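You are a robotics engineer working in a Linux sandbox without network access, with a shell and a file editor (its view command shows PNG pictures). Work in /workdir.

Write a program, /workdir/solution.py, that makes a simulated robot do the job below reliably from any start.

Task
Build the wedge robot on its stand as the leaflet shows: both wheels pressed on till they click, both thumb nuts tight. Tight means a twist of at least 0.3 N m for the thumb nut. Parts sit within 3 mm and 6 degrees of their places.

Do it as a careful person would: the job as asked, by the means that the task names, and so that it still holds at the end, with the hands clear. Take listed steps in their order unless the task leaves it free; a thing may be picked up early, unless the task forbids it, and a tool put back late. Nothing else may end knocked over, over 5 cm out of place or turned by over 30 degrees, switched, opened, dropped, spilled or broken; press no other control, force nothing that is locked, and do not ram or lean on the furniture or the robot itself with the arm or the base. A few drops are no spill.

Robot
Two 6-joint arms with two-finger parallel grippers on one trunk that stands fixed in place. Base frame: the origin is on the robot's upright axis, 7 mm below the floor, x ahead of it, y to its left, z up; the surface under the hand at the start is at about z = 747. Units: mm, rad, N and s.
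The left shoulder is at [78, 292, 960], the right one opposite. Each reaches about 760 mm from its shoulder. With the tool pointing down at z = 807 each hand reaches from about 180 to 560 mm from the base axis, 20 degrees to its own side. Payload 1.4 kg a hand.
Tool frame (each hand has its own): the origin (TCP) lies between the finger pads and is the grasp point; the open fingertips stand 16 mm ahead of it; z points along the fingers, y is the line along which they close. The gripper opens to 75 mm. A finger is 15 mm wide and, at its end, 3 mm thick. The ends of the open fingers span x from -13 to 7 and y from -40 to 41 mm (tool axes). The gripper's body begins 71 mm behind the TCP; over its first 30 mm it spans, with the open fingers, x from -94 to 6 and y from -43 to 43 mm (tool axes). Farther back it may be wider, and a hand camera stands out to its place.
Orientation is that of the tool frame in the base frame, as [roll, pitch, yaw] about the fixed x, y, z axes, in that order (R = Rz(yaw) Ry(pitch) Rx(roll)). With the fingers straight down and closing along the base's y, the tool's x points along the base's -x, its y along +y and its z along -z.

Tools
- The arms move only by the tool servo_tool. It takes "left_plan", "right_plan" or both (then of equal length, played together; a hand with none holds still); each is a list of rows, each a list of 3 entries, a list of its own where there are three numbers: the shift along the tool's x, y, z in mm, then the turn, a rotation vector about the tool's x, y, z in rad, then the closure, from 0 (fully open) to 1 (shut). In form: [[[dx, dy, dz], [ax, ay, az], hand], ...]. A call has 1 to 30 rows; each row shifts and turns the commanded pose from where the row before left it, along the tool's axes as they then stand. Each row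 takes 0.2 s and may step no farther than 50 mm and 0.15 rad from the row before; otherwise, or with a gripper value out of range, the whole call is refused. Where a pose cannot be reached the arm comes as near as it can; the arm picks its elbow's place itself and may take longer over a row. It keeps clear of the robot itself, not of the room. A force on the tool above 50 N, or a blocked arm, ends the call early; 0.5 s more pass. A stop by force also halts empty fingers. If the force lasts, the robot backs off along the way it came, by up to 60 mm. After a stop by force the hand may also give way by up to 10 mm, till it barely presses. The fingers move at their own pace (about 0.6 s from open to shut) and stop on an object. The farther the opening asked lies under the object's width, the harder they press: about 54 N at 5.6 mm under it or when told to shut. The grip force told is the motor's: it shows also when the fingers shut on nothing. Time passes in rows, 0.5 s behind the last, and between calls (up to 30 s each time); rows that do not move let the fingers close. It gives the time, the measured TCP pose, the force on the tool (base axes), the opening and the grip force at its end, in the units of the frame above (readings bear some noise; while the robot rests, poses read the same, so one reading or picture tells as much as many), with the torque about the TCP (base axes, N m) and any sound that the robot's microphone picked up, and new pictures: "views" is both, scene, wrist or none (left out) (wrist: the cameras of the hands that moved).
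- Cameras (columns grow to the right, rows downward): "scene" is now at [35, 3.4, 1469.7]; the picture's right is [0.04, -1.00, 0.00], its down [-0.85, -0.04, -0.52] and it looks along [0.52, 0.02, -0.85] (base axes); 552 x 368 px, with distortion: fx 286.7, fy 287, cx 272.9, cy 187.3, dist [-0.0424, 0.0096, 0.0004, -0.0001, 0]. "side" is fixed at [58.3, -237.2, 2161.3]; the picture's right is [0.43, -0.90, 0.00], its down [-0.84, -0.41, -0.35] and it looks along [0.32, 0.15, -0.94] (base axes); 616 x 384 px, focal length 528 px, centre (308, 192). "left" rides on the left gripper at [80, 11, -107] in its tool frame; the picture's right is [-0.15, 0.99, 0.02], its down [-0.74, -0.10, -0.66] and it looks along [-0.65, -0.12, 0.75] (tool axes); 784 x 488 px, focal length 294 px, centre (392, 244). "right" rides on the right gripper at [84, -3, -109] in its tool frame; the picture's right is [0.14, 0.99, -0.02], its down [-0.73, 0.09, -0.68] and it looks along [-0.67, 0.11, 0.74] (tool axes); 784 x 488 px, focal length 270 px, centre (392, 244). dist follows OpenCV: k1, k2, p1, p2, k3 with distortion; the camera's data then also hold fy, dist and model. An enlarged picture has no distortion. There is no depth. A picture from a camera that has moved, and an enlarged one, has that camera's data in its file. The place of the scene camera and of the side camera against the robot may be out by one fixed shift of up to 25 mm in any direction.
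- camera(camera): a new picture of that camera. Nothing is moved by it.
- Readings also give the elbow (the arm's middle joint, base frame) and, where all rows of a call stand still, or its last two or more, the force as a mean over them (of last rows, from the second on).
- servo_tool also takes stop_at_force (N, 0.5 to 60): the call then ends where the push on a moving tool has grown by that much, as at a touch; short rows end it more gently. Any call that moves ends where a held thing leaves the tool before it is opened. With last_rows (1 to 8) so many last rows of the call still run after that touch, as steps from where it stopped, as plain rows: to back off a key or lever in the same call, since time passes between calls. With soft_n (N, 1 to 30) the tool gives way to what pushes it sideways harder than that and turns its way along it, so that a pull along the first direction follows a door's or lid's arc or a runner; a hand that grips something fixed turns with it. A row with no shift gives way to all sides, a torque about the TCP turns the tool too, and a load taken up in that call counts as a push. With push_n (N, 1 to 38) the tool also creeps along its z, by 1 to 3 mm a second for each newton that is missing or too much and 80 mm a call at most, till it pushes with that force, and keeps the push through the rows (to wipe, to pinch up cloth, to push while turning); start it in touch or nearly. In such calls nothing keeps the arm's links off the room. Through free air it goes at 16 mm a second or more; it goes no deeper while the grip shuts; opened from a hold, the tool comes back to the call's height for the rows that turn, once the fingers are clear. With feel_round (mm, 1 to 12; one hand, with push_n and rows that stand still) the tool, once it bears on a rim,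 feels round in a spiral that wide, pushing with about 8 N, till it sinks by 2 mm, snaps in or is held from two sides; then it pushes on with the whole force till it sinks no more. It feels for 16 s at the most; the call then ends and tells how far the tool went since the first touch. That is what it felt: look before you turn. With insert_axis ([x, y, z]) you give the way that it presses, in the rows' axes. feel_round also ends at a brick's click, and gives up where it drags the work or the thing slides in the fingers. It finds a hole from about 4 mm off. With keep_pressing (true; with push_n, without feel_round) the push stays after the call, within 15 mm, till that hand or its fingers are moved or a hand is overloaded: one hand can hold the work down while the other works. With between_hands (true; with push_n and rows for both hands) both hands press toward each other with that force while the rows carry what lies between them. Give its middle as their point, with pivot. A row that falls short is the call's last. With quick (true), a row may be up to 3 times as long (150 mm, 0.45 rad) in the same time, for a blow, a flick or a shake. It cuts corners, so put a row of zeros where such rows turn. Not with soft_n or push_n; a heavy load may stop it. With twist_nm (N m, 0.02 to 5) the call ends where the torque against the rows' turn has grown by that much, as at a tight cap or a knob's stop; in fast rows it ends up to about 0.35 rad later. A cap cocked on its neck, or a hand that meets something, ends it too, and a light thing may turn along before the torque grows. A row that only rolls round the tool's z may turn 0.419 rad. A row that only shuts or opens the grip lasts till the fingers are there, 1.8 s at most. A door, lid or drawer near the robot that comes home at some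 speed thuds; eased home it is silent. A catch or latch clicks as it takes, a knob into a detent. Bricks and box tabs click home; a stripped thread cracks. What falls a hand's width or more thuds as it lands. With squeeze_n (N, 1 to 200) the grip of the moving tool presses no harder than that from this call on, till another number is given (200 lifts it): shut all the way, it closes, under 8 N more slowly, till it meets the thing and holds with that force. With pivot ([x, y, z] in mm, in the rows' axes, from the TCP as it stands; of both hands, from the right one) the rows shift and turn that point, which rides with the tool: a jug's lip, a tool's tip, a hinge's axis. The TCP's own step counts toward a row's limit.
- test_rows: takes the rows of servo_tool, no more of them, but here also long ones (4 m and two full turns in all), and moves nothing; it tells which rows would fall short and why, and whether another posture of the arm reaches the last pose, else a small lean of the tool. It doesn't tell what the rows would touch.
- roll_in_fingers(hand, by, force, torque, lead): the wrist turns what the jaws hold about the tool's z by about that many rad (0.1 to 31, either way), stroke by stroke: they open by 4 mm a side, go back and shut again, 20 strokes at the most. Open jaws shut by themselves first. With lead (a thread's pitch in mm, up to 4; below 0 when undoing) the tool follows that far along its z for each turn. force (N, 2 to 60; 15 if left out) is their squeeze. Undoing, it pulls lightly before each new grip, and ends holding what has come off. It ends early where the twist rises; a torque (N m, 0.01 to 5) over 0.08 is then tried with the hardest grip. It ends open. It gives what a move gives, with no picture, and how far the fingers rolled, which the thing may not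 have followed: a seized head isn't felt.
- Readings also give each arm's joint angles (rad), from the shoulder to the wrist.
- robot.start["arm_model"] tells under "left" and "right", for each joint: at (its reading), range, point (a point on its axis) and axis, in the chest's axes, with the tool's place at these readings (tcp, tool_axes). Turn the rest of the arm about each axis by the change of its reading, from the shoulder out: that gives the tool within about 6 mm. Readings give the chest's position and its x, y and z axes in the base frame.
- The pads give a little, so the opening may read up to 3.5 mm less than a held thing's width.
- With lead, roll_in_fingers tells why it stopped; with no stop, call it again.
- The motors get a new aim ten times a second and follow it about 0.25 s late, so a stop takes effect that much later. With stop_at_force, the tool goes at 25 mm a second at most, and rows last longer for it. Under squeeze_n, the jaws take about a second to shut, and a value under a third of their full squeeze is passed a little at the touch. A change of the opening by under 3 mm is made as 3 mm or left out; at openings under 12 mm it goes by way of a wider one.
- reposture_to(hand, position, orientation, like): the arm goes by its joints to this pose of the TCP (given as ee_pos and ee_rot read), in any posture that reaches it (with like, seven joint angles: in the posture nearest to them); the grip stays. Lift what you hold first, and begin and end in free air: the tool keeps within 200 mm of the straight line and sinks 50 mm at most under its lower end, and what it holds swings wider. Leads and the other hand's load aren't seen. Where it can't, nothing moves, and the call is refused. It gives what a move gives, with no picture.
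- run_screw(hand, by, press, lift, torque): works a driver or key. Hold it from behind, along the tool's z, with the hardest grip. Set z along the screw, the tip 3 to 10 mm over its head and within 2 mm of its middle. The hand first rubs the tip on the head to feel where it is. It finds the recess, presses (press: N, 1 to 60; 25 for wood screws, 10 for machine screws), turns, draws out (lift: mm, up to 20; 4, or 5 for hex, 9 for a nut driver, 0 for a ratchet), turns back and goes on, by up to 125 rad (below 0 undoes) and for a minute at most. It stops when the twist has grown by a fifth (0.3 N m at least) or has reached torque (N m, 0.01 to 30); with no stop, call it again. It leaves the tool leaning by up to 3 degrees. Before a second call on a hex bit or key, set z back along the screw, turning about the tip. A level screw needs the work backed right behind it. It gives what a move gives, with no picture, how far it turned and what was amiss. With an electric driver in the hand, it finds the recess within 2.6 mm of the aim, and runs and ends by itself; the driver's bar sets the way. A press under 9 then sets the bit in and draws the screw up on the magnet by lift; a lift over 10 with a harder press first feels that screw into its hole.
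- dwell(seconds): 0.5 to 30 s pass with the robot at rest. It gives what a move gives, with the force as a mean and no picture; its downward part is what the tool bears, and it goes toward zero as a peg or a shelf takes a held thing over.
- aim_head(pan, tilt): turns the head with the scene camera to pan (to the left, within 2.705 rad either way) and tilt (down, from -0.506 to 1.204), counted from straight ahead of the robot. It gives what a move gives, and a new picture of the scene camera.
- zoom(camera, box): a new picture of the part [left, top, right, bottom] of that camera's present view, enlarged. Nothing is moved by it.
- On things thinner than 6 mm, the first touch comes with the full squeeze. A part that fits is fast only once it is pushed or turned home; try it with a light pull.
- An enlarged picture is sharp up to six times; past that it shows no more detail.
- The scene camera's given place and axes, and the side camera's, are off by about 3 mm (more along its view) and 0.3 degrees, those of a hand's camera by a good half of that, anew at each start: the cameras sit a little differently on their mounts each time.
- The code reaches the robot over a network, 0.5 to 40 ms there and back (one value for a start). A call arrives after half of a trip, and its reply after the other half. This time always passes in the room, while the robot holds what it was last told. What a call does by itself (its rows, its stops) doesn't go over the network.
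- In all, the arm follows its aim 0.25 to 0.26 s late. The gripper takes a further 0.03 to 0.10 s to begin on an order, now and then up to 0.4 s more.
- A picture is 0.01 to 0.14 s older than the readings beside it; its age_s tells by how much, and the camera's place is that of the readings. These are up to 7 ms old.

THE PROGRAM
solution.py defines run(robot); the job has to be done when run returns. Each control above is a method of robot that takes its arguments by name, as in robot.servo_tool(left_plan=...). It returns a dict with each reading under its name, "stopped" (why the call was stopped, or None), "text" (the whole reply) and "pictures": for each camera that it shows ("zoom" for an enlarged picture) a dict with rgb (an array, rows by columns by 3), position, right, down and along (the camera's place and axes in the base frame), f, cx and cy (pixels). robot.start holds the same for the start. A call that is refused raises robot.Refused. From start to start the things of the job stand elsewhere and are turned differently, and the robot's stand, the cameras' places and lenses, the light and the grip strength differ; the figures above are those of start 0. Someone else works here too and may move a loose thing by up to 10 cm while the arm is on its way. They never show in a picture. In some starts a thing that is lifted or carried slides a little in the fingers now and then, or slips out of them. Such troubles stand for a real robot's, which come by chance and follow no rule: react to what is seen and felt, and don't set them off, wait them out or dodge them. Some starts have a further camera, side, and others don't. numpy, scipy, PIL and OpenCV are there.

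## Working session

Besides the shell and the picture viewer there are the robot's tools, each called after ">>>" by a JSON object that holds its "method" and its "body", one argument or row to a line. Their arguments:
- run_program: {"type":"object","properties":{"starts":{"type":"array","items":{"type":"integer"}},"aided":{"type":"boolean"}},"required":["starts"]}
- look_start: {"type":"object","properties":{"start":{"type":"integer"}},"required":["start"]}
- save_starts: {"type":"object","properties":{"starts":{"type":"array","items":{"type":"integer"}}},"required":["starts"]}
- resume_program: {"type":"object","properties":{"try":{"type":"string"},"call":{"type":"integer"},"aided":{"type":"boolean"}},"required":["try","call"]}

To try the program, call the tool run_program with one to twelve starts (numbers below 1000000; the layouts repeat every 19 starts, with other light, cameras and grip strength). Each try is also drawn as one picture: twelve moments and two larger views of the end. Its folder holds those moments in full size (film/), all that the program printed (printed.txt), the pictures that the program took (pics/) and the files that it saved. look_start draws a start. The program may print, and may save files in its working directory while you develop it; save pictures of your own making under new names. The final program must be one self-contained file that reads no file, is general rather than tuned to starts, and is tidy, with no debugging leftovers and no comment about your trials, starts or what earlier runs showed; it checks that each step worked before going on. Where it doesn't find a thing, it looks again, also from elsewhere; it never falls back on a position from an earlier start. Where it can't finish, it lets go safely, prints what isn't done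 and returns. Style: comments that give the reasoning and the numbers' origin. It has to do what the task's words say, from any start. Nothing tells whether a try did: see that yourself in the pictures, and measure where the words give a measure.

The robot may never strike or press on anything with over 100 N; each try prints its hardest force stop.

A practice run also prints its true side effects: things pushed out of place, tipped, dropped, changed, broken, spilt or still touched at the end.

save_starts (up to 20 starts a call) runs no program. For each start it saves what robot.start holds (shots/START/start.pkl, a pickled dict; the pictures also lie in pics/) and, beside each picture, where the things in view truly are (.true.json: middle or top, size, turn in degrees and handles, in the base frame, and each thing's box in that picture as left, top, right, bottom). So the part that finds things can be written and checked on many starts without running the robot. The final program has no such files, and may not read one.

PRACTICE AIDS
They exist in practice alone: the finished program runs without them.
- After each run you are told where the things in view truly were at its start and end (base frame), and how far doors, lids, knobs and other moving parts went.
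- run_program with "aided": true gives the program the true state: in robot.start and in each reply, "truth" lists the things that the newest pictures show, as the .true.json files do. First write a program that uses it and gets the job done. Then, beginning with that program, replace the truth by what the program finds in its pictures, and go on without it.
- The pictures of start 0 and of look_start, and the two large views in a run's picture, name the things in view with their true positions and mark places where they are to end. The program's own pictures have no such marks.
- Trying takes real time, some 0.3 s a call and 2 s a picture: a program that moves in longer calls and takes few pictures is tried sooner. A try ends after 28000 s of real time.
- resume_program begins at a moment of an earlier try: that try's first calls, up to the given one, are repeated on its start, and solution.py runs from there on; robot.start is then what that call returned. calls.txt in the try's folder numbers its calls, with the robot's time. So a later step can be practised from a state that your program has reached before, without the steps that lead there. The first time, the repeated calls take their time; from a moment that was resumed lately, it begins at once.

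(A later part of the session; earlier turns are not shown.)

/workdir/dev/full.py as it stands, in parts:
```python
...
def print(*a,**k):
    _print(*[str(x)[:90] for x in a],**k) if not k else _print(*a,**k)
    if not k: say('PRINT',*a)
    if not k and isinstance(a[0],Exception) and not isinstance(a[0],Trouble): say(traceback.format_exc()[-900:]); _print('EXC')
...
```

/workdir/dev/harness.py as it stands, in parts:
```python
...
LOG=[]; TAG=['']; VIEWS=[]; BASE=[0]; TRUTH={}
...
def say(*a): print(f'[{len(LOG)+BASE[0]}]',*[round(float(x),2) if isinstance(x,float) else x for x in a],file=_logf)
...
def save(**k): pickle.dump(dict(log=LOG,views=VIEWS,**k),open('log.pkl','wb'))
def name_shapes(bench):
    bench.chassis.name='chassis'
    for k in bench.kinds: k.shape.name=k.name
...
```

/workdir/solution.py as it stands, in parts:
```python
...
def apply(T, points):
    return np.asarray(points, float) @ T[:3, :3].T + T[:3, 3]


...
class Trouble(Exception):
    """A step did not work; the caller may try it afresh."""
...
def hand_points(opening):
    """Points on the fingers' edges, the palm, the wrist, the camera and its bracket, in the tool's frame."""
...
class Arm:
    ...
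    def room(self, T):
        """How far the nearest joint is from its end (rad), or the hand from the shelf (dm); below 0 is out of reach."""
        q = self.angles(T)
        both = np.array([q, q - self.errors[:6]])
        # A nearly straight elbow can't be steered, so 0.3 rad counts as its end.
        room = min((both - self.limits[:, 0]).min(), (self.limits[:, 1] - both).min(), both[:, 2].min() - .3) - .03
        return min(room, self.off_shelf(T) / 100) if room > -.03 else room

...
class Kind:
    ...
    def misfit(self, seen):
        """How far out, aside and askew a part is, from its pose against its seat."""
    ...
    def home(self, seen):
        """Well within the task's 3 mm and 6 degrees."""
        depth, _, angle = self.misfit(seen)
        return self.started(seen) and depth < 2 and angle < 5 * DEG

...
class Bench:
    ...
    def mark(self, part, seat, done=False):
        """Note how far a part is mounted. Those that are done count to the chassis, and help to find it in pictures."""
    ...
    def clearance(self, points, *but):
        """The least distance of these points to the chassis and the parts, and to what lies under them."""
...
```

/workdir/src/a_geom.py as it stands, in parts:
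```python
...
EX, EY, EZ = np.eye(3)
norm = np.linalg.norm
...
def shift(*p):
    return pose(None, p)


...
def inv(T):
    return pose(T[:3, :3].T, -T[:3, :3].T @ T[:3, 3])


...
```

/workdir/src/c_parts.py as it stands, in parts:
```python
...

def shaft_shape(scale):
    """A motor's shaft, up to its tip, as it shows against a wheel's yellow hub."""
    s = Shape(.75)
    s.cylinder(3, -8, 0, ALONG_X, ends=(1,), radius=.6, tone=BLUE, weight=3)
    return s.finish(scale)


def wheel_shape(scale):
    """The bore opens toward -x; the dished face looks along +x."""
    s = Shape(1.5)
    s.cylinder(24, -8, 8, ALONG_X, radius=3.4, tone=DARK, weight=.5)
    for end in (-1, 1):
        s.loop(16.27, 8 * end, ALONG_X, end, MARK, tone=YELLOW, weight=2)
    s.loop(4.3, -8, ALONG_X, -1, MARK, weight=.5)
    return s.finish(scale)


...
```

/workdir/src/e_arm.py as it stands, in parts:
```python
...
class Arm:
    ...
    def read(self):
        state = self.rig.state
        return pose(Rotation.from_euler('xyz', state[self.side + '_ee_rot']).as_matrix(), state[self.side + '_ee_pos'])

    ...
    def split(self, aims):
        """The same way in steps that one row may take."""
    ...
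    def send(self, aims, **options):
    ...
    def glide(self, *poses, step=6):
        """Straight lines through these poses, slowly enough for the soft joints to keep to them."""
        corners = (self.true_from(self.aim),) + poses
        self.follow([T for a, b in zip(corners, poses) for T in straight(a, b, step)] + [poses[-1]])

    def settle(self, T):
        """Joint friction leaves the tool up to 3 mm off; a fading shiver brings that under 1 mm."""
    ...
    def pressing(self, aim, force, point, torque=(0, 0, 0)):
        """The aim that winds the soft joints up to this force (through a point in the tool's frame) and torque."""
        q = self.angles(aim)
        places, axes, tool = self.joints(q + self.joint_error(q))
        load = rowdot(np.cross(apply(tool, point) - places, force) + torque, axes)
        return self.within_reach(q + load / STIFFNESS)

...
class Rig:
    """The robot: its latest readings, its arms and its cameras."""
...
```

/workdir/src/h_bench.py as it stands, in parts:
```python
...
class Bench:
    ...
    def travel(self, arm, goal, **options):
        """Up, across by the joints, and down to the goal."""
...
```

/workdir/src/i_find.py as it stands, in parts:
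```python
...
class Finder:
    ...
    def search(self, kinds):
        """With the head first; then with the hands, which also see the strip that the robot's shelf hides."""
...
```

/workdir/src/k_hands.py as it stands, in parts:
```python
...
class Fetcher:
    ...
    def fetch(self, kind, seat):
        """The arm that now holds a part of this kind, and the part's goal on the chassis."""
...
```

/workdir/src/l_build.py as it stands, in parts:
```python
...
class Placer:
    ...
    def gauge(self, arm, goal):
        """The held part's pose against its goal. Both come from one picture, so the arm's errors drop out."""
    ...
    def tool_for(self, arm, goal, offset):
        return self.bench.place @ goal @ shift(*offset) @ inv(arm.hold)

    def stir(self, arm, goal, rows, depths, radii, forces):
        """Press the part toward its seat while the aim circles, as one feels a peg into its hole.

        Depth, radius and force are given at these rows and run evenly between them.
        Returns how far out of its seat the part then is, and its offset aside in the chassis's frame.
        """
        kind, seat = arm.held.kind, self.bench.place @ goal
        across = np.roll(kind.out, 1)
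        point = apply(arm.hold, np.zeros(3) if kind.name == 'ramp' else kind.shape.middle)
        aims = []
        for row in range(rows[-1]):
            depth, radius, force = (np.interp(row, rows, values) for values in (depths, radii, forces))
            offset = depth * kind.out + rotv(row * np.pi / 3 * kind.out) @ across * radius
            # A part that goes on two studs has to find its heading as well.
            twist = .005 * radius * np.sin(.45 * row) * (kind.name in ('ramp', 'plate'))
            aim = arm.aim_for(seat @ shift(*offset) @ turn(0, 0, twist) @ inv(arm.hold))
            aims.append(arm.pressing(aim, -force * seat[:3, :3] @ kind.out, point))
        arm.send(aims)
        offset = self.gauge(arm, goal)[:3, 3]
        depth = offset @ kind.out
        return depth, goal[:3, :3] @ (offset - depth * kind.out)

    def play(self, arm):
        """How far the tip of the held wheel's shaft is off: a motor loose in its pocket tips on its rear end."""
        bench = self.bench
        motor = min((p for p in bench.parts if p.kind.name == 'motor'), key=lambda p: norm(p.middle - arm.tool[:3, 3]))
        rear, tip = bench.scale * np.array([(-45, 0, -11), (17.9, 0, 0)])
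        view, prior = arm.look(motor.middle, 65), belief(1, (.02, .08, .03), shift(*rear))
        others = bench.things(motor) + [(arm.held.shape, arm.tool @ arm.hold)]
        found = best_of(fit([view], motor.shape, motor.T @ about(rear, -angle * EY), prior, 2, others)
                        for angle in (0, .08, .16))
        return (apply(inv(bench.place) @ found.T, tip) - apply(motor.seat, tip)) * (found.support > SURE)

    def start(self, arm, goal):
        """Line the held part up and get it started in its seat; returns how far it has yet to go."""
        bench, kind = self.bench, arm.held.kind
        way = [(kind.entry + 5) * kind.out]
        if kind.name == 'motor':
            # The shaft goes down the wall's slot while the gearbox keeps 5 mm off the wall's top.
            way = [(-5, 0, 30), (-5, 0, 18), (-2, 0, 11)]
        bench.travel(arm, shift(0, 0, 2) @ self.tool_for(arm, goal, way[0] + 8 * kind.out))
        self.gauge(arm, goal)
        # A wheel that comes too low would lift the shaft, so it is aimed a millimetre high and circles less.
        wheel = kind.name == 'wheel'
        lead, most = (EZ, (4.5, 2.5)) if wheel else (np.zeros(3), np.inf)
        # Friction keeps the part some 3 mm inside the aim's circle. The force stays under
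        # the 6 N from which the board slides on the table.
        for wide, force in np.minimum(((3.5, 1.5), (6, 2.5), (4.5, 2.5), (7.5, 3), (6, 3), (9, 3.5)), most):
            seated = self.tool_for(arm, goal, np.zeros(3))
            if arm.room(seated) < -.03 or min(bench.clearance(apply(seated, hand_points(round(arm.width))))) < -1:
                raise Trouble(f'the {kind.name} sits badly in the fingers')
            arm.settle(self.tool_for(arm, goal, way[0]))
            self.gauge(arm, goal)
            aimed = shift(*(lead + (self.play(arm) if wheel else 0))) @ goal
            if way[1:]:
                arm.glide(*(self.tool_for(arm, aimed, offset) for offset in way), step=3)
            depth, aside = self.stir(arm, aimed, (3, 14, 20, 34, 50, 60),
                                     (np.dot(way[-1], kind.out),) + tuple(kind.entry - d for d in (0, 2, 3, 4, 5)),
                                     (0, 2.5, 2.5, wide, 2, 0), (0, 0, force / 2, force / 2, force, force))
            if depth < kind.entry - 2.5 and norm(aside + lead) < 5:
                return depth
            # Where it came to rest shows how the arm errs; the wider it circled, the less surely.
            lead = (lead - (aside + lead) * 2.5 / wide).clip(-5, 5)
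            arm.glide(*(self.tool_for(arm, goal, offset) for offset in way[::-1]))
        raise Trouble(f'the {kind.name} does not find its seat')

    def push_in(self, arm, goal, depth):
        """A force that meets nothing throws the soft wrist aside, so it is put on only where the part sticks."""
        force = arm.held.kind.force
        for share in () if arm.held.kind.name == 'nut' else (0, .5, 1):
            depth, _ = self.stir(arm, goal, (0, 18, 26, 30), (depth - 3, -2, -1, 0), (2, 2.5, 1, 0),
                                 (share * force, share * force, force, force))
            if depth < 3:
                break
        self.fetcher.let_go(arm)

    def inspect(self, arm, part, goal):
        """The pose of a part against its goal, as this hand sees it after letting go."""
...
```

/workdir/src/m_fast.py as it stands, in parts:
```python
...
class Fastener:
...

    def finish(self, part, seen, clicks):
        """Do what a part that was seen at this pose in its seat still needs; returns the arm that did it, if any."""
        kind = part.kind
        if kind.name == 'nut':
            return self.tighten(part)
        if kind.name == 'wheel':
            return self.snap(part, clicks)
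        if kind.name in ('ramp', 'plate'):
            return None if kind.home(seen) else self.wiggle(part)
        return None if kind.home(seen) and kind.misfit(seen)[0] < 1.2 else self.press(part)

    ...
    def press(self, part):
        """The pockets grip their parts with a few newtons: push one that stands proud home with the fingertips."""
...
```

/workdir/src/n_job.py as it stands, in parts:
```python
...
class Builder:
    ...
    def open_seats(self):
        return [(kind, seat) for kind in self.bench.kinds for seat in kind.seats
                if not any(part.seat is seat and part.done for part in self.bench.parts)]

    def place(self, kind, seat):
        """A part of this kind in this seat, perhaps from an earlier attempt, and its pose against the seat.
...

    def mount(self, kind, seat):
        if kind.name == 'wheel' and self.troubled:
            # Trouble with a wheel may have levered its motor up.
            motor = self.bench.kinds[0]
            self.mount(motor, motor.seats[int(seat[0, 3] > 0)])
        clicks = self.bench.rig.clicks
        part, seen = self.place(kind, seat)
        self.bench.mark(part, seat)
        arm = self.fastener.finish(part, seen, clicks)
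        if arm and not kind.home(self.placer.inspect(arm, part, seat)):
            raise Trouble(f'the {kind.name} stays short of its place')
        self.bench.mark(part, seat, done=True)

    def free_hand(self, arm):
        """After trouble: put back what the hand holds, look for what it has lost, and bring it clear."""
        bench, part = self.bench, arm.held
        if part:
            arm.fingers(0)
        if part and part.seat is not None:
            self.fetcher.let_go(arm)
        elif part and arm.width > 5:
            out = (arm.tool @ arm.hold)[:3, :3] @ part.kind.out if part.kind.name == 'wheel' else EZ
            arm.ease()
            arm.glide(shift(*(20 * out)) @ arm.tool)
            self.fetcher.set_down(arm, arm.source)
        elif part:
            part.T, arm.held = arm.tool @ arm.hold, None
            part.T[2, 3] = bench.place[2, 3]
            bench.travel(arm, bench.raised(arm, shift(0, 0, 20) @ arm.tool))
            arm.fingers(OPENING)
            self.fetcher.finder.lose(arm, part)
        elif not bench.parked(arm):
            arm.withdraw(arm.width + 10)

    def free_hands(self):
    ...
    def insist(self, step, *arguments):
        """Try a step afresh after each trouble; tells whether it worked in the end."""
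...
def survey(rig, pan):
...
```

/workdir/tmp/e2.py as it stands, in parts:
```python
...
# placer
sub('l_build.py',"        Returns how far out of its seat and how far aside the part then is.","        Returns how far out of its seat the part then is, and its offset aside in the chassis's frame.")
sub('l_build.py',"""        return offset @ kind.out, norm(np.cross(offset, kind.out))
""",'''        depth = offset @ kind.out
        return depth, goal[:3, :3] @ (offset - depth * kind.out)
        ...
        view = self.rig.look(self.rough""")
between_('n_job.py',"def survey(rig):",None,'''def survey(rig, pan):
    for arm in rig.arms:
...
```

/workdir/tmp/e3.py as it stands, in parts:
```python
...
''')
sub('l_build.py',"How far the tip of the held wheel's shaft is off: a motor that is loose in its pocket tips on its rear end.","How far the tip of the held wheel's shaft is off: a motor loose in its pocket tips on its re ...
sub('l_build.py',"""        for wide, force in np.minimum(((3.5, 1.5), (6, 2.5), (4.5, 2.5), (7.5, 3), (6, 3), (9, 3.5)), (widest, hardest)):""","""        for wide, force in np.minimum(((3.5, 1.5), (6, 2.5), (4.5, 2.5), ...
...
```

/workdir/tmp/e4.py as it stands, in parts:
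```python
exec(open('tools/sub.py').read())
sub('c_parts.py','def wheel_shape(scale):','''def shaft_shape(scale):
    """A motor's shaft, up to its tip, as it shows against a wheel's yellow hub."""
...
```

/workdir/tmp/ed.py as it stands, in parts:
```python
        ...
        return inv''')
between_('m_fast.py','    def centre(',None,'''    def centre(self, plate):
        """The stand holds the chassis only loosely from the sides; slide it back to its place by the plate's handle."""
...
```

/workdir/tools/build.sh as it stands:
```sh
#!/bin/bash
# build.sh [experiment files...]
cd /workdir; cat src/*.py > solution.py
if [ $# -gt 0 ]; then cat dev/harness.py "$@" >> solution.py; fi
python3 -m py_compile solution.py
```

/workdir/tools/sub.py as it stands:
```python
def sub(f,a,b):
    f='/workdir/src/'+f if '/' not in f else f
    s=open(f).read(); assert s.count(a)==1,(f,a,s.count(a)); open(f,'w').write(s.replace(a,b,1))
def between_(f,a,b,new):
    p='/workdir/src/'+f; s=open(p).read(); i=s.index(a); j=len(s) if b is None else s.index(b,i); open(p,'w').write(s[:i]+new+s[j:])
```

View /workdir/tmp/a.png

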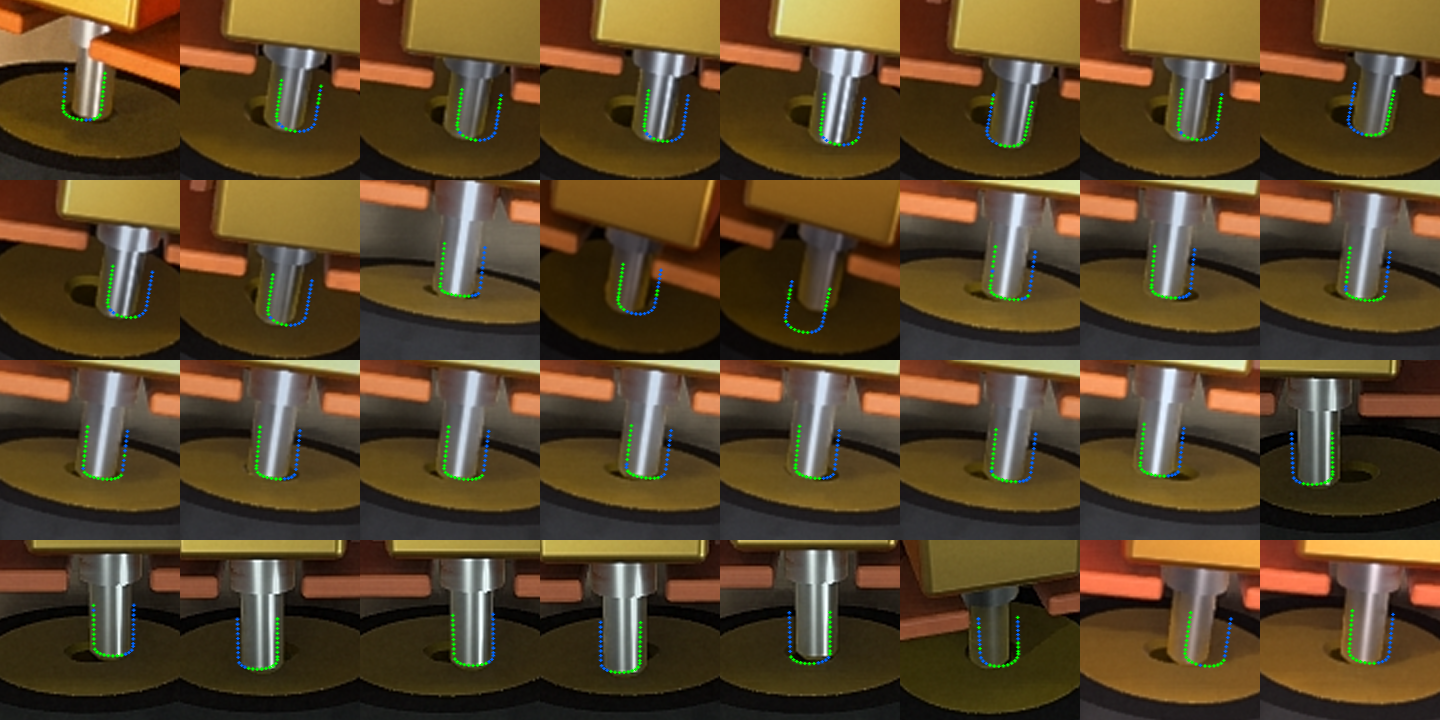

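```bash
cd /workdir && cat > tmp/e5.py <<'EOF'
exec(open('tools/sub.py').read())
between_('c_parts.py','def shaft_shape','def wheel_shape','')
between_('l_build.py','    def play(self, arm):','    def start(','')
between_('l_build.py',"        # A wheel that comes too low","        # Friction keeps","        lead = np.zeros(3)\n")
sub('l_build.py',"np.minimum(((3.5, 1.5), (6, 2.5), (4.5, 2.5), (7.5, 3), (6, 3), (9, 3.5)), most)","((3.5, 1.5), (6, 2.5), (4.5, 2.5), (7.5, 3), (6, 3), (9, 3.5))")
sub('l_build.py',"shift(*(lead + (self.play(arm) if wheel else 0))) @ goal","shift(*lead) @ goal")
EOF
python3 tmp/e5.py
cat > dev/xw.py <<'EOF'
LIMIT[:]=[1500,3300]
def tamp(P,arm,goal):
    b=P.bench; s=b.scale; sg=np.sign(goal[0,3])
    at=lambda x,z: b.place@shift(sg*x,0,z)@goal@inv(arm.hold)
    arm.glide(at(24,0),step=4); arm.glide(at(24,50),at(-24*s,50),step=12); arm.glide(at(-24*s,35*s),step=4)
    arm.send([arm.pressing(arm.aim,-f*EZ,arm.hold[:3,3]) for f in (2,4,6,6)]); arm.glide(at(-24*s,52),at(26,52),at(26,0),step=12)
def motor_truth(goal,b):
    c=[x for x in LOG[-1]['truth'] or [] if 'motor' in x['name']]
    return min(c,key=lambda x:norm(x['centre']-(b.place@goal)[:3,3]))['tilt']
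def trial(P,arm,goal,way):
    kind=arm.held.kind; e=kind.entry; lead=np.zeros(3); out=[]
    P.gauge(arm,goal); out.append(f'm{motor_truth(goal,P.bench)}')
    for k in range(4 if way=='A' else 9):
        spot=.5*np.sqrt(max(0,k-2))*np.array([0,np.cos(2.4*k),np.sin(2.4*k)])*(way!='A')
        aimed=shift(*(spot+lead))@goal
        if way=='A':
            wide,force=((3.5,1.5),(6,2.5),(7.5,3),(9,3.5))[k]
            arm.settle(P.tool_for(arm,goal,(e+5)*EX))
            depth,aside=P.stir(arm,aimed,(3,14,20,34,50,60),(e+5,e,e-2,e-3,e-4,e-5),(0,2.5,2.5,wide,2,0),(0,0,force/2,force/2,force,force))
        elif way=='B':
            arm.glide(P.tool_for(arm,aimed,(e+9)*EX),P.tool_for(arm,shift(0,6,6)@aimed,(e+12)*EX))
            depth,aside=P.stir(arm,aimed,(1,8,12,15),(e+8,e-2,e-4,e-4),(0,0,0,0),(0,0,2,2))
        elif way=='C':
            arm.glide(P.tool_for(arm,aimed,(e+9)*EX))
            depth,aside=P.stir(arm,aimed,(2,8,18,26,30),(e+7,e+2,e-1,e-4,e-4),(6,3,3,2,0),(0,0,0,1.5,2))
        m=aside+lead+spot
        if depth<e-2.5: out.append(f'IN{k+1} d{depth:.0f}'); break
        out.append(f'({m[1]:.1f},{m[2]:.1f},d{depth-e:.1f},m{motor_truth(goal,P.bench)})')
        if way!='A': lead=lead-(aside+lead)*max(.5,1/(k+1))
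    say('TRIAL',way,*out); tamp(P,arm,goal)
def run(robot):
    try:
        rig=Rig(robot); B=Builder(survey(rig,0)); b=B.bench; name_shapes(b); B.insist(B.fetcher.finder.search,b.kinds)
        for job in B.open_seats()[:2]: B.insist(B.mount,*job)
        for kind,seat in B.open_seats()[:2]:
            todo=list('BCA'*5)
            def work():
                arm,goal=B.fetcher.fetch(kind,seat); say('WHEEL',arm.side,seat[0,3])
                b.travel(arm,B.placer.tool_for(arm,goal,26*EX))
                while todo: trial(B.placer,arm,goal,todo[0]); todo.pop(0)
            B.insist(work); B.free_hands()
    except (Exception,Halt): say(traceback.format_exc()[-700:])
    finally: save(scale=b.scale)
EOF
tools/build.sh dev/xw.py
```

```text
(no output)
```

>>> {"method": "run_program", "body": {
  "starts": [1,10,15,16],
  "aided": true
}}

```text
start 1: the program ran to its end; ended at 1633 s after 704 calls; force stops 0; side effects: the hand isn't clear of wedge wheel0; picture: runs/031_start1/film.png
truly, at the start (base frame, mm): gear motor middle [414.0, 37.0, 755.0], turned -166.0 degrees; gear motor middle [355.0, -273.0, 755.0], turned -8.0 degrees; battery pack middle [431.0, 104.0, 755.0], turned 137.0 degrees; radio receiver middle [181.0, -423.0, 754.0], turned -110.0 degrees; front ramp middle [528.0, 55.0, 760.0], turned 83.0 degrees; top plate middle [421.0, -405.0, 755.0], turned 20.0 degrees; robot wheel middle [341.0, 56.0, 767.0], turned 92.0 degrees; robot wheel middle [258.0, -281.0, 767.0], turned 49.0 degrees; thumb nut middle [267.0, -387.0, 752.0], turned 150.0 degrees; thumb nut middle [384.0, 243.0, 752.0], turned 62.0 degrees; robot chassis middle [401.0, -124.0, 784.0], turned -105.0 degrees; wedge work board middle [392.0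, -121.0, 753.0], turned -105.0 degrees; wedge robot leaflet middle [687.0, -307.0, 869.0], turned -115.0 degrees
truly, at the end (base frame, mm): gear motor middle [444.0, -85.0, 778.0], turned -104.0 degrees; gear motor middle [420.0, -180.0, 778.0], turned -97.0 degrees; battery pack middle [431.0, 103.0, 755.0], turned 137.0 degrees; radio receiver middle [181.0, -424.0, 754.0], turned -110.0 degrees; front ramp middle [528.0, 53.0, 760.0], turned 83.0 degrees; top plate middle [421.0, -406.0, 755.0], turned 20.0 degrees; robot wheel middle [462.0, -270.0, 767.0], turned 2.0 degrees; robot wheel middle [258.0, -282.0, 767.0], turned 49.0 degrees; thumb nut middle [267.0, -389.0, 752.0], turned 150.0 degrees; thumb nut middle [384.0, 242.0, 752.0], turned 62.0 degrees; robot chassis middle [401.0, -125.0, 784.0], turned -105.0 degrees; wedge work board middle [392.0, -123.0, 753.0], turned -105.0 degrees; wedge robot leaflet middle [687.0, -307.0, 869.0], turned -115.0 degrees

start 10: the program ran to its end; ended at 1422 s after 593 calls; force stops 0; side effects: none; picture: runs/031_start10/film.png
truly, at the start (base frame, mm): gear motor middle [417.0, 190.0, 769.0], turned -13.0 degrees; gear motor middle [399.0, -130.0, 769.0], turned -63.0 degrees; battery pack middle [309.0, 161.0, 768.0], turned -47.0 degrees; radio receiver middle [234.0, 51.0, 764.0], turned 171.0 degrees; front ramp middle [512.0, 286.0, 774.0], turned 68.0 degrees; top plate middle [445.0, -301.0, 768.0], turned 66.0 degrees; robot wheel middle [327.0, 212.0, 781.0], turned -81.0 degrees; robot wheel middle [297.0, -160.0, 781.0], turned 120.0 degrees; thumb nut middle [244.0, -357.0, 757.0], turned -160.0 degrees; thumb nut middle [289.0, -32.0, 765.0], turned -118.0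 degrees; robot chassis middle [413.0, 28.0, 798.0], turned -94.0 degrees; wedge work board middle [403.0, 28.0, 767.0], turned -94.0 degrees
truly, at the end (base frame, mm): gear motor middle [449.0, 78.0, 792.0], turned -93.0 degrees; gear motor middle [443.0, -24.0, 792.0], turned -94.0 degrees; battery pack middle [309.0, 162.0, 768.0], turned -47.0 degrees; radio receiver middle [232.0, 51.0, 763.0], turned 176.0 degrees; front ramp middle [512.0, 286.0, 774.0], turned 68.0 degrees; top plate middle [445.0, -301.0, 768.0], turned 66.0 degrees; robot wheel middle [459.0, 136.0, 781.0], turned -5.0 degrees; robot wheel middle [298.0, -163.0, 781.0], turned 119.0 degrees; thumb nut middle [244.0, -357.0, 757.0], turned -160.0 degrees; thumb nut middle [289.0, -32.0, 765.0], turned -118.0 degrees; robot chassis middle [413.0, 29.0, 798.0], turned -93.0 degrees; wedge work board middle [403.0, 29.0, 767.0], turned -94.0 degrees
the left arm was stopped: stopped in row 5 (left hand): the held thing left the tool; the commanded pose is now the measured one
the left arm was stopped: stopped in row 11 (left hand): the held thing left the tool; the commanded pose is now the measured one
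the left arm was stopped: stopped in row 30 (left hand): the held thing left the tool; the commanded pose is now the measured one

start 15: the program ran to its end; ended at 1531 s after 666 calls; force stops 0; side effects: the hand isn't clear of wedge wheel0; picture: runs/031_start15/film.png
truly, at the start (base frame, mm): gear motor middle [331.0, 118.0, 756.0], turned -49.0 degrees; gear motor middle [328.0, -148.0, 756.0], turned -174.0 degrees; battery pack middle [225.0, 43.0, 756.0], turned -53.0 degrees; radio receiver middle [263.0, -322.0, 755.0], turned 160.0 degrees; front ramp middle [420.0, 194.0, 761.0], turned -84.0 degrees; top plate middle [473.0, -311.0, 756.0], turned 155.0 degrees; robot wheel middle [246.0, 175.0, 768.0], turned 90.0 degrees; robot wheel middle [240.0, -194.0, 768.0], turned -93.0 degrees; thumb nut middle [198.0, -335.0, 753.0], turned -19.0 degrees; thumb nut middle [236.0, 281.0, 753.0], turned 115.0 degrees; robot chassis middle [340.0, -5.0, 785.0], turned -90.0 degrees; wedge work board middle [330.0, -5.0, 754.0], turned -90.0 degrees; wedge robot leaflet middle [658.0, -83.0, 870.0], turned -90.0 degrees
truly, at the end (base frame, mm): gear motor middle [369.0, 46.0, 779.0], turned -90.0 degrees; gear motor middle [371.0, -53.0, 779.0], turned -108.0 degrees; battery pack middle [224.0, 43.0, 756.0], turned -53.0 degrees; radio receiver middle [263.0, -322.0, 755.0], turned 160.0 degrees; front ramp middle [420.0, 194.0, 761.0], turned -84.0 degrees; top plate middle [473.0, -311.0, 756.0], turned 155.0 degrees; robot wheel middle [432.0, -166.0, 769.0], turned -2.0 degrees; robot wheel middle [240.0, -193.0, 769.0], turned -93.0 degrees; thumb nut middle [198.0, -335.0, 753.0], turned -19.0 degrees; thumb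 nut middle [236.0, 281.0, 753.0], turned 115.0 degrees; robot chassis middle [338.0, -5.0, 785.0], turned -89.0 degrees; wedge work board middle [330.0, -5.0, 754.0], turned -90.0 degrees; wedge robot leaflet middle [658.0, -83.0, 870.0], turned -90.0 degrees

start 16: the program ran to its end; ended at 1270 s after 561 calls; force stops 0; side effects: the hand isn't clear of wedge wheel1; picture: runs/031_start16/film.png
truly, at the start (base frame, mm): gear motor middle [338.0, 80.0, 763.0], turned -117.0 degrees; gear motor middle [369.0, -224.0, 763.0], turned 7.0 degrees; battery pack middle [233.0, -10.0, 762.0], turned 136.0 degrees; radio receiver middle [379.0, 266.0, 761.0], turned -102.0 degrees; front ramp middle [430.0, 138.0, 768.0], turned -151.0 degrees; top plate middle [471.0, -329.0, 762.0], turned -99.0 degrees; robot wheel middle [274.0, 119.0, 775.0], turned -86.0 degrees; robot wheel middle [292.0, -272.0, 775.0], turned -177.0 degrees; thumb nut middle [226.0, -85.0, 760.0], turned -100.0 degrees; thumb nut middle [254.0, -408.0, 760.0], turned 55.0 degrees; robot chassis middle [382.0, -73.0, 792.0], turned -87.0 degrees; wedge work board middle [372.0, -74.0, 761.0], turned -87.0 degrees
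truly, at the end (base frame, mm): gear motor middle [411.0, -20.0, 786.0], turned -86.0 degrees; gear motor middle [418.0, -121.0, 786.0], turned -85.0 degrees; battery pack middle [233.0, -10.0, 762.0], turned 136.0 degrees; radio receiver middle [379.0, 266.0, 761.0], turned -102.0 degrees; front ramp middle [430.0, 138.0, 768.0], turned -151.0 degrees; top plate middle [471.0, -329.0, 762.0], turned -99.0 degrees; robot wheel middle [275.0, 119.0, 775.0], turned -84.0 degrees; robot wheel middle [294.0, -271.0, 775.0], turned -177.0 degrees; thumb nut middle [226.0, -85.0, 760.0], turned -100.0 degrees; thumb nut middle [254.0, -408.0, 760.0], turned 55.0 degrees; robot chassis middle [382.0, -73.0, 792.0], turned -86.0 degrees; wedge work board middle [372.0, -74.0, 761.0], turned -87.0 degrees; wedge robot leaflet middle [708.0, -137.0, 876.0], turned -88.0 degrees
```

```bash
cd /workdir; cat > tools/trials.py <<'EOF'
import re,glob,sys,collections
for f in sorted(glob.glob(f'/workdir/runs/{sys.argv[1]}*/dev.txt')):
    R=None; out=[]
    for l in open(f):
        if 'WHEEL' in l: R=collections.defaultdict(list); out.append((l.split()[2:],R))
        m=re.search(r'TRIAL (\w+) m(\d+)',l)
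        if m:
            k=re.search(r'IN(\d+)',l); tilt=max(abs(90-int(x)) for x in re.findall(r'm(\d+)',l))
            R[m[1]].append((k[1] if k else 'X')+('t' if tilt>1 else ''))
    for h,R in out: print(f.split('/')[-2],h,' | '.join(f"{k}: {' '.join(v)}" for k,v in sorted(R.items())))
EOF
python3 tools/trials.py 031; grep -h "TRIAL B" runs/031*/dev.txt | cut -c1-200 | awk 'NR%3==0' | head -14;  grep -h "TRIAL C" runs/031*/dev.txt | grep -v IN1 | cut -c1-200 | head -16
```

```text
031_start1 ['right', '-75.97'] A: 4t 1 1 1 3t | B: 7t 5t 7t 6t 7t | C: 8t 1 Xt Xt Xt
031_start1 ['right', '75.97'] A: 1 1 1 1 1 | B: 1 Xt 2 6 1 | C: 1 1 1 1 2
031_start10 ['left', '-78.92'] A: 1 1 | B: 2 1 1 | C: 1 Xt
031_start10 ['left', '-78.92'] A: 1 2 1 | B: 6t 6 3 | C: 1 2 1
031_start10 ['left', '78.92'] A: 4t 1 1 3t 1 | B: 3t 3t 4t 3t 4t | C: 3t 1 1t 2 3t
031_start15 ['right', '-76.35'] A: 1 1 1 2 2 | B: 6t 2 8t 9t 8t | C: 9t 3t 2t 9t 2
031_start15 ['right', '76.35'] A: 1 1 1 1 1 | B: 6 9 1 Xt 1 | C: 1 2 1 1 2
031_start16 ['right', '-78.05'] A: 1 1 1 1 1 | B: 2 Xt Xt 3 3 | C: 1 5 1t 2 1
031_start16 ['right', '78.05'] A: 1 1 1 1 2 | B: 2 2 3 3 7 | C: 2 1 1 1 2
[295] TRIAL B m90 (-3.0,-4.5,d-0.5,m89) (1.2,0.7,d-0.7,m87) (0.8,1.6,d-1.1,m84) (1.0,0.8,d-1.5,m81) (-0.2,-0.8,d-1.6,m80) (0.4,0.5,d-2.1,m78) IN7 d9
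[511] TRIAL B m91 IN1 d4
[637] TRIAL B m90 (2.2,1.2,d-0.5,m90) (-1.8,0.2,d-0.7,m89) (-1.0,-0.1,d-0.7,m89) (-0.7,0.1,d-0.7,m89) (-0.3,-0.7,d-0.6,m90) IN6 d1
[154] TRIAL B m90 IN1 d4
[286] TRIAL B m90 (1.5,1.5,d-0.5,m90) (-1.5,-1.4,d-0.5,m90) (-1.8,-1.2,d-0.7,m89) (-0.4,-0.7,d-0.5,m90) (-1.5,0.5,d-0.6,m90) IN6 d1
[435] TRIAL B m90 (-3.6,-1.3,d-0.8,m86) (-1.2,0.1,d-1.3,m82) IN3 d9
[554] TRIAL B m90 (-1.5,3.8,d-0.7,m88) (0.9,-3.0,d-0.9,m84) (-0.2,-0.7,d-1.8,m79) IN4 d8
[262] TRIAL B m90 (-5.5,-3.7,d-0.7,m88) (3.2,2.0,d-0.9,m87) (2.4,-0.1,d-1.0,m85) (1.6,0.2,d-1.3,m83) (0.6,-0.4,d-1.4,m82) (1.0,0.7,d-1.9,m79) (0.2,0.1,d-2.2,m77) IN8 d8
[464] TRIAL B m89 (1.5,2.4,d-0.6,m89) (-0.5,-0.3,d-0.7,m89) (-0.4,-0.4,d-0.8,m89) (-0.2,-1.7,d-0.7,m89) (-0.9,0.1,d-0.8,m89) IN6 d1
[599] TRIAL B m90 (2.0,2.5,d-0.4,m90) (-0.2,-1.1,d-0.4,m90) (-0.4,-0.0,d-0.5,m90) (-1.6,-0.8,d-0.4,m90) (-1.6,0.6,d-0.6,m89) (1.1,0.1,d-0.5,m88) (-0.9,-0.1,d-0.6,m88) (0.2,-1.1,d-0.5,m89) (-0.5,0.2,d-
[185] TRIAL B m90 (-4.0,-4.1,d-0.3,m90) (2.8,1.5,d-0.6,m89) (1.8,0.6,d-0.7,m88) (1.3,0.6,d-0.8,m87) (-0.1,-0.9,d-0.9,m86) (0.3,0.9,d-1.0,m85) (0.6,2.1,d-1.1,m84) (-0.1,0.0,d-1.2,m83) (0.6,-0.6,d-1.2,m
[320] TRIAL B m90 (-3.5,-2.0,d-0.4,m90) (2.8,1.0,d-0.5,m90) IN3 d1
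[438] TRIAL B m90 (-1.4,0.4,d-0.7,m90) (1.5,0.3,d-0.6,m90) IN3 d5
[206] TRIAL C m87 (-1.0,0.4,d-1.1,m86) (2.0,0.4,d-1.1,m85) (-0.1,-1.0,d-1.3,m82) (1.1,1.2,d-1.3,m83) (-0.3,0.7,d-1.7,m80) (0.7,-0.2,d-1.9,m79) (0.5,0.6,d-2.2,m77) IN8 d8
[328] TRIAL C m88 (-2.8,-2.3,d-1.2,m86) (3.5,0.5,d-0.8,m89) (1.7,1.3,d-1.2,m84) (1.0,-0.4,d-1.2,m84) (-0.9,-0.2,d-1.1,m85) (1.7,-0.0,d-1.2,m83) (0.5,2.1,d-1.5,m82) (0.2,-1.4,d-1.5,m82) (1.8,0.4,d-1.4,
[395] TRIAL C m87 (-1.1,-1.4,d-0.9,m89) (2.8,1.0,d-0.8,m89) (0.1,0.0,d-1.0,m87) (1.3,-0.3,d-0.8,m88) (-1.3,0.2,d-0.9,m88) (1.6,0.8,d-1.0,m87) (-0.1,1.3,d-1.1,m85) (-1.2,-2.3,d-1.1,m84) (1.4,1.0,d-1.3,
[465] TRIAL C m87 (-1.1,1.8,d-0.9,m88) (1.9,0.1,d-0.9,m87) (1.0,0.1,d-0.9,m86) (-0.5,0.4,d-1.0,m86) (0.5,1.0,d-1.0,m86) (1.4,-0.8,d-0.9,m87) (-0.3,2.3,d-1.2,m85) (-0.8,-2.2,d-0.9,m88) (1.5,0.0,d-0.8,m
[677] TRIAL C m90 (-0.3,0.1,d-0.6,m89) IN2 d3
[187] TRIAL C m90 (0.8,-0.0,d-0.7,m88) (-2.6,-0.8,d-0.6,m89) (-1.0,-0.4,d-0.5,m89) (1.8,2.7,d-0.8,m87) (-0.9,-1.2,d-0.6,m88) (0.1,-1.8,d-0.5,m89) (-1.9,0.4,d-0.6,m89) (0.5,-0.3,d-0.7,m88) (0.5,2.4,d-0
[298] TRIAL C m90 (1.2,-2.3,d-0.5,m90) IN2 d2
[398] TRIAL C m90 (3.2,-0.8,d-0.6,m90) (-2.2,0.3,d-0.7,m88) IN3 d1
[518] TRIAL C m89 (-1.2,-3.9,d-0.6,m89) IN2 d1
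[569] TRIAL C m88 (-0.8,3.8,d-0.7,m88) (3.0,1.8,d-0.8,m86) IN3 d1
[185] TRIAL C m88 (-2.4,-2.9,d-0.7,m89) (2.7,3.2,d-1.0,m88) (1.0,2.2,d-1.0,m87) (1.0,1.2,d-0.9,m88) (-1.5,-0.8,d-0.7,m89) (1.6,0.6,d-0.9,m88) (-1.0,0.7,d-0.9,m88) (0.9,-0.4,d-0.9,m87) IN9 d2
[222] TRIAL C m90 (-3.5,-2.5,d-0.7,m88) (4.8,2.4,d-0.7,m89) IN3 d2
[274] TRIAL C m88 (-2.2,-2.3,d-0.6,m89) IN2 d1
[350] TRIAL C m89 (-1.5,-0.5,d-1.0,m88) (3.2,2.1,d-1.0,m86) (1.1,-1.9,d-0.7,m86) (0.9,1.7,d-1.3,m83) (-0.6,-1.0,d-1.3,m82) (0.4,1.2,d-1.5,m81) (-0.7,0.1,d-1.8,m80) (0.2,-0.2,d-2.0,m78) IN9 d8
[406] TRIAL C m90 (-1.8,-2.8,d-0.5,m90) IN2 d1
[528] TRIAL C m90 (-0.8,0.9,d-0.6,m89) IN2 d2
```

```bash
cd /workdir && cat > tmp/e6.py <<'EOF'
exec(open('tools/sub.py').read())
sub('l_build.py',"        Returns how far out of its seat the part then is, and its offset aside in the chassis's frame.","        Returns how far out of its seat and how far aside the part then is.")
sub('l_build.py',"""        depth = offset @ kind.out
        return depth, goal[:3, :3] @ (offset - depth * kind.out)
""","""        return offset @ kind.out, norm(np.cross(offset, kind.out))
""")
between_('l_build.py',"        lead = np.zeros(3)\n","    def push_in",'''        # Friction keeps the part some 3 mm inside the aim's circle. The force stays under
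        # the 6 N from which the board slides on the table.
        for wide, force in ((3.5, 1.5), (6, 2.5), (7.5, 3), (9, 3.5), (7.5, 2.5)):
            seated = self.tool_for(arm, goal, np.zeros(3))
            if arm.room(seated) < -.03 or min(bench.clearance(apply(seated, hand_points(round(arm.width))))) < -1:
                raise Trouble(f'the {kind.name} sits badly in the fingers')
            arm.settle(self.tool_for(arm, goal, way[0]))
            self.gauge(arm, goal)
            if way[1:]:
                arm.glide(*(self.tool_for(arm, goal, offset) for offset in way), step=3)
            depth, aside = self.stir(arm, goal, (3, 14, 20, 34, 50, 60),
                                     (np.dot(way[-1], kind.out),) + tuple(kind.entry - d for d in (0, 2, 3, 4, 5)),
                                     (0, 2.5, 2.5, wide, 2, 0), (0, 0, force / 2, force / 2, force, force))
            if depth < kind.entry - 2.5 and aside < 5:
                return depth
            arm.glide(*(self.tool_for(arm, goal, offset) for offset in way[::-1]))
        raise Trouble(f'the {kind.name} does not find its seat')

''')
between_('n_job.py',"    def mount(self, kind, seat):","    def free_hand(",'''    def mount(self, kind, seat):
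        if kind.name == 'wheel' and self.troubled:
            # A wheel that pushes on the shaft's end tips the motor up, which hardly shows from above.
            motor = self.bench.kinds[0]
            self.mount(motor, motor.seats[int(seat[0, 3] > 0)])
        clicks = self.bench.rig.clicks
        part, seen = self.place(kind, seat)
        self.bench.mark(part, seat)
        arm = self.fastener.finish(part, seen, clicks, self.troubled)
        if arm and not kind.home(self.placer.inspect(arm, part, seat)):
            raise Trouble(f'the {kind.name} stays short of its place')
        self.bench.mark(part, seat, done=True)

''')
sub('m_fast.py',"def finish(self, part, seen, clicks):","def finish(self, part, seen, clicks, in_doubt):")
sub('m_fast.py',"return None if kind.home(seen) and kind.misfit(seen)[0] < 1.2 else self.press(part)","return None if kind.home(seen) and kind.misfit(seen)[0] < 1.2 and not in_doubt else self.press(part)")
EOF
python3 tmp/e6.py; tools/build.sh; tail -25 solution.py; awk 'length>120{print FILENAME": "FNR}' src/*.py
```

```text
def survey(rig, pan):
    for arm in rig.arms:
        arm.swing_to(park_pose(arm))
    rig.aim_head(pan, 1.05)
    calibration = Calibration(rig, find_chassis(rig))
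    calibration.run()
    return Bench(rig, calibration.scale, calibration.place)


def run(robot):
    rig = Rig(robot)
    for pan in (0, .2, -.2):
        try:
            builder = Builder(survey(rig, pan))
            break
        except FAULTS as fault:
            print(fault)
    else:
        print('Not done: nothing is built.')
        return
    builder.build()
    left = [kind.name for kind, _ in builder.open_seats()]
    print(f"Not done: {', '.join(left)}." if left else 'The wedge robot is built.')
```

>>> {"method": "run_program", "body": {
  "starts": [40,41,42,43]
}}

```text
start 40: the program ran to its end; ended at 1645 s after 817 calls; force stops 0; side effects: none; picture: runs/032_start40/film.png
truly, at the start (base frame, mm): gear motor middle [392.0, 50.0, 757.0], turned 102.0 degrees; gear motor middle [437.0, -214.0, 757.0], turned -100.0 degrees; battery pack middle [358.0, 183.0, 757.0], turned -55.0 degrees; radio receiver middle [388.0, -435.0, 756.0], turned -170.0 degrees; front ramp middle [458.0, 253.0, 762.0], turned -5.0 degrees; top plate middle [524.0, -336.0, 757.0], turned 99.0 degrees; robot wheel middle [287.0, 112.0, 770.0], turned 121.0 degrees; robot wheel middle [341.0, -304.0, 770.0], turned 8.0 degrees; thumb nut middle [363.0, -246.0, 754.0], turned 140.0 degrees; thumb nut middle [244.0, 101.0, 754.0], turned 126.0 degrees; robot chassis middle [419.0, -70.0, 788.0], turned -82.0 degrees; wedge work board middle [409.0, -71.0, 755.0], turned -82.0 degrees
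truly, at the end (base frame, mm): gear motor middle [446.0, -13.0, 781.0], turned 8.0 degrees; gear motor middle [460.0, -116.0, 781.0], turned -165.0 degrees; battery pack middle [400.0, -49.0, 781.0], turned -82.0 degrees; radio receiver middle [409.0, -110.0, 780.0], turned -82.0 degrees; front ramp middle [331.0, -81.0, 778.0], turned -82.0 degrees; top plate middle [419.0, -69.0, 804.0], turned -82.0 degrees; robot wheel middle [464.0, -144.0, 781.0], turned -172.0 degrees; robot wheel middle [442.0, 15.0, 781.0], turned 7.0 degrees; thumb nut middle [357.0, -78.0, 805.0], turned -127.0 degrees; thumb nut middle [481.0, -60.0, 805.0], turned -145.0 degrees
The wedge robot is built.

start 41: the program ran to its end; ended at 1421 s after 679 calls; force stops 0; side effects: none; picture: runs/032_start41/film.png
truly, at the start (base frame, mm): gear motor middle [333.0, -10.0, 751.0], turned 90.0 degrees; gear motor middle [311.0, -312.0, 751.0], turned 100.0 degrees; battery pack middle [376.0, 203.0, 750.0], turned -74.0 degrees; radio receiver middle [333.0, 107.0, 749.0], turned 85.0 degrees; front ramp middle [440.0, -1.0, 756.0], turned 119.0 degrees; top plate middle [368.0, -452.0, 750.0], turned -86.0 degrees; robot wheel middle [266.0, 37.0, 763.0], turned -110.0 degrees; robot wheel middle [244.0, -350.0, 763.0], turned -85.0 degrees; thumb nut middle [220.0, -237.0, 747.0], turned 161.0 degrees; thumb nut middle [268.0, -287.0, 747.0], turned 2.0 degrees; robot chassis middle [354.0, -162.0, 780.0], turned -94.0 degrees; wedge work board middle [344.0, -161.0, 749.0], turned -94.0 degrees; wedge robot leaflet middle [679.0, -99.0, 864.0], turned -104.0 degrees
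truly, at the end (base frame, mm): gear motor middle [388.0, -113.0, 774.0], turned -4.0 degrees; gear motor middle [382.0, -213.0, 774.0], turned -175.0 degrees; battery pack middle [339.0, -139.0, 773.0], turned -94.0 degrees; radio receiver middle [335.0, -198.0, 772.0], turned 86.0 degrees; front ramp middle [268.0, -156.0, 771.0], turned -94.0 degrees; top plate middle [353.0, -160.0, 796.0], turned 86.0 degrees; robot wheel middle [390.0, -86.0, 774.0], turned 176.0 degrees; robot wheel middle [380.0, -240.0, 774.0], turned -4.0 degrees; thumb nut middle [413.0, -165.0, 797.0], turned 88.0 degrees; thumb nut middle [293.0, -157.0, 797.0], turned -74.0 degrees; robot chassis middle [353.0, -161.0, 780.0], turned -94.0 degrees
The wedge robot is built.

start 42: the program ran to its end; ended at 1420 s after 727 calls; force stops 0; side effects: none; picture: runs/032_start42/film.png
truly, at the start (base frame, mm): gear motor middle [409.0, 137.0, 754.0], turned -118.0 degrees; gear motor middle [419.0, -168.0, 754.0], turned 122.0 degrees; battery pack middle [338.0, 117.0, 754.0], turned -67.0 degrees; radio receiver middle [305.0, -245.0, 753.0], turned -25.0 degrees; front ramp middle [538.0, 144.0, 759.0], turned -110.0 degrees; top plate middle [527.0, -359.0, 754.0], turned -171.0 degrees; robot wheel middle [341.0, 191.0, 767.0], turned -7.0 degrees; robot wheel middle [330.0, -202.0, 767.0], turned 178.0 degrees; thumb nut middle [264.0, -381.0, 751.0], turned 166.0 degrees; thumb nut middle [435.0, 271.0, 751.0], turned -40.0 degrees; robot chassis middle [439.0, -9.0, 784.0], turned -92.0 degrees; wedge work board middle [429.0, -8.0, 752.0], turned -92.0 degrees
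truly, at the end (base frame, mm): gear motor middle [473.0, 44.0, 778.0], turned -2.0 degrees; gear motor middle [470.0, -59.0, 778.0], turned -175.0 degrees; battery pack middle [423.0, 15.0, 778.0], turned -92.0 degrees; radio receiver middle [422.0, -45.0, 776.0], turned -91.0 degrees; front ramp middle [351.0, -4.0, 775.0], turned -91.0 degrees; top plate middle [438.0, -6.0, 801.0], turned -92.0 degrees; robot wheel middle [474.0, 71.0, 778.0], turned -2.0 degrees; robot wheel middle [470.0, -87.0, 778.0], turned 178.0 degrees; thumb nut middle [500.0, -9.0, 802.0], turned 147.0 degrees; thumb nut middle [377.0, -5.0, 802.0], turned -2.0 degrees
The wedge robot is built.

start 43: the program ran to its end; ended at 1961 s after 908 calls; force stops 0; side effects: none; picture: runs/032_start43/film.png
truly, at the start (base frame, mm): gear motor middle [380.0, 129.0, 763.0], turned -14.0 degrees; gear motor middle [309.0, -121.0, 763.0], turned 108.0 degrees; battery pack middle [261.0, 269.0, 763.0], turned 111.0 degrees; radio receiver middle [231.0, 113.0, 762.0], turned -89.0 degrees; front ramp middle [498.0, 330.0, 768.0], turned 153.0 degrees; top plate middle [430.0, -307.0, 763.0], turned 57.0 degrees; robot wheel middle [279.0, 211.0, 776.0], turned -14.0 degrees; robot wheel middle [232.0, -173.0, 776.0], turned 173.0 degrees; thumb nut middle [273.0, -133.0, 760.0], turned 81.0 degrees; thumb nut middle [312.0, -387.0, 751.0], turned 95.0 degrees; robot chassis middle [356.0, 7.0, 793.0], turned -97.0 degrees; wedge work board middle [347.0, 8.0, 761.0], turned -97.0 degrees; wedge robot leaflet middle [660.0, 62.0, 877.0], turned -89.0 degrees
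truly, at the end (base frame, mm): gear motor middle [395.0, 54.0, 787.0], turned -2.0 degrees; gear motor middle [383.0, -46.0, 787.0], turned 179.0 degrees; battery pack middle [343.0, 31.0, 786.0], turned 83.0 degrees; radio receiver middle [336.0, -29.0, 785.0], turned -97.0 degrees; front ramp middle [271.0, 18.0, 784.0], turned -97.0 degrees; top plate middle [357.0, 8.0, 809.0], turned 83.0 degrees; robot wheel middle [398.0, 81.0, 787.0], turned -7.0 degrees; robot wheel middle [380.0, -73.0, 787.0], turned 174.0 degrees; thumb nut middle [296.0, 15.0, 810.0], turned 114.0 degrees; thumb nut middle [417.0, 0.0, 810.0], turned 29.0 degrees
the wheel does not find its seat
the wheel does not find its seat
the nut does not find its seat
the right arm was stopped: stopped in row 15 (right hand): the held thing left the tool; the commanded pose is now the measured one
The wedge robot is built.
```

```bash
cd /workdir; ls runs/032_start43 runs/032_start43/film; cat runs/032_start43/printed.txt; sed -n '1,3p;150,156p' runs/032_start43/calls.txt | cut -c1-250; cat tools/asm.py | head -20; cp solution.py tmp/clean_032.py
```

```text
runs/032_start43:
calls.txt
film
film.png
pics
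printed.txt
solution.py

runs/032_start43/film:
00_0s.png
01_62s.png
02_107s.png
03_185s.png
04_313s.png
05_447s.png
06_703s.png
07_919s.png
08_1140s.png
09_1405s.png
10_1646s.png
11_1961s.png
the wheel does not find its seat
the wheel does not find its seat
the nut does not find its seat
the right arm was stopped: stopped in row 15 (right hand): the held thing left the tool; the commanded pose is now the measured one
The wedge robot is built.
1 3.0 s servo_tool
2 7.7 s servo_tool
3 8.7 s aim_head
150 333.8 s servo_tool
151 334.9 s servo_tool
152 336.0 s servo_tool
153 337.3 s servo_tool
154 337.3 s zoom
155 338.7 s servo_tool
156 345.5 s servo_tool
# asm.py run upto n... : assembly fit overlays
exec(open('/workdir/tools/lib.py').read())
ims=[];lab=[]
for a in sys.argv[1:]:
    r,upto,n=a.split(':'); D=load(r); b=built(D,int(upto)); v=[v for v in D['views'] if v['n']==int(n)][0]; V=view_of(v)
    if v['camera']!='scene':
        for c in finger_shape(round(v['width'][v['camera']])).hulls+[PALM]: V.cover(apply(v['tool'][v['camera']],c),2)
    x=max((x for x in v['fits'] if x[0]=='chassis'),key=lambda x:x[2]); T=V.T@x[1]; print(six(T),[(x[0][:3],round(x[2],2)) for x in v['fits'] if x[0]=='chassis'])
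    ims.append(draw(V,[(b.assembly,T)])); lab.append(a)
sheet(ims,'/workdir/tmp/a.png',2,1,lab)
```

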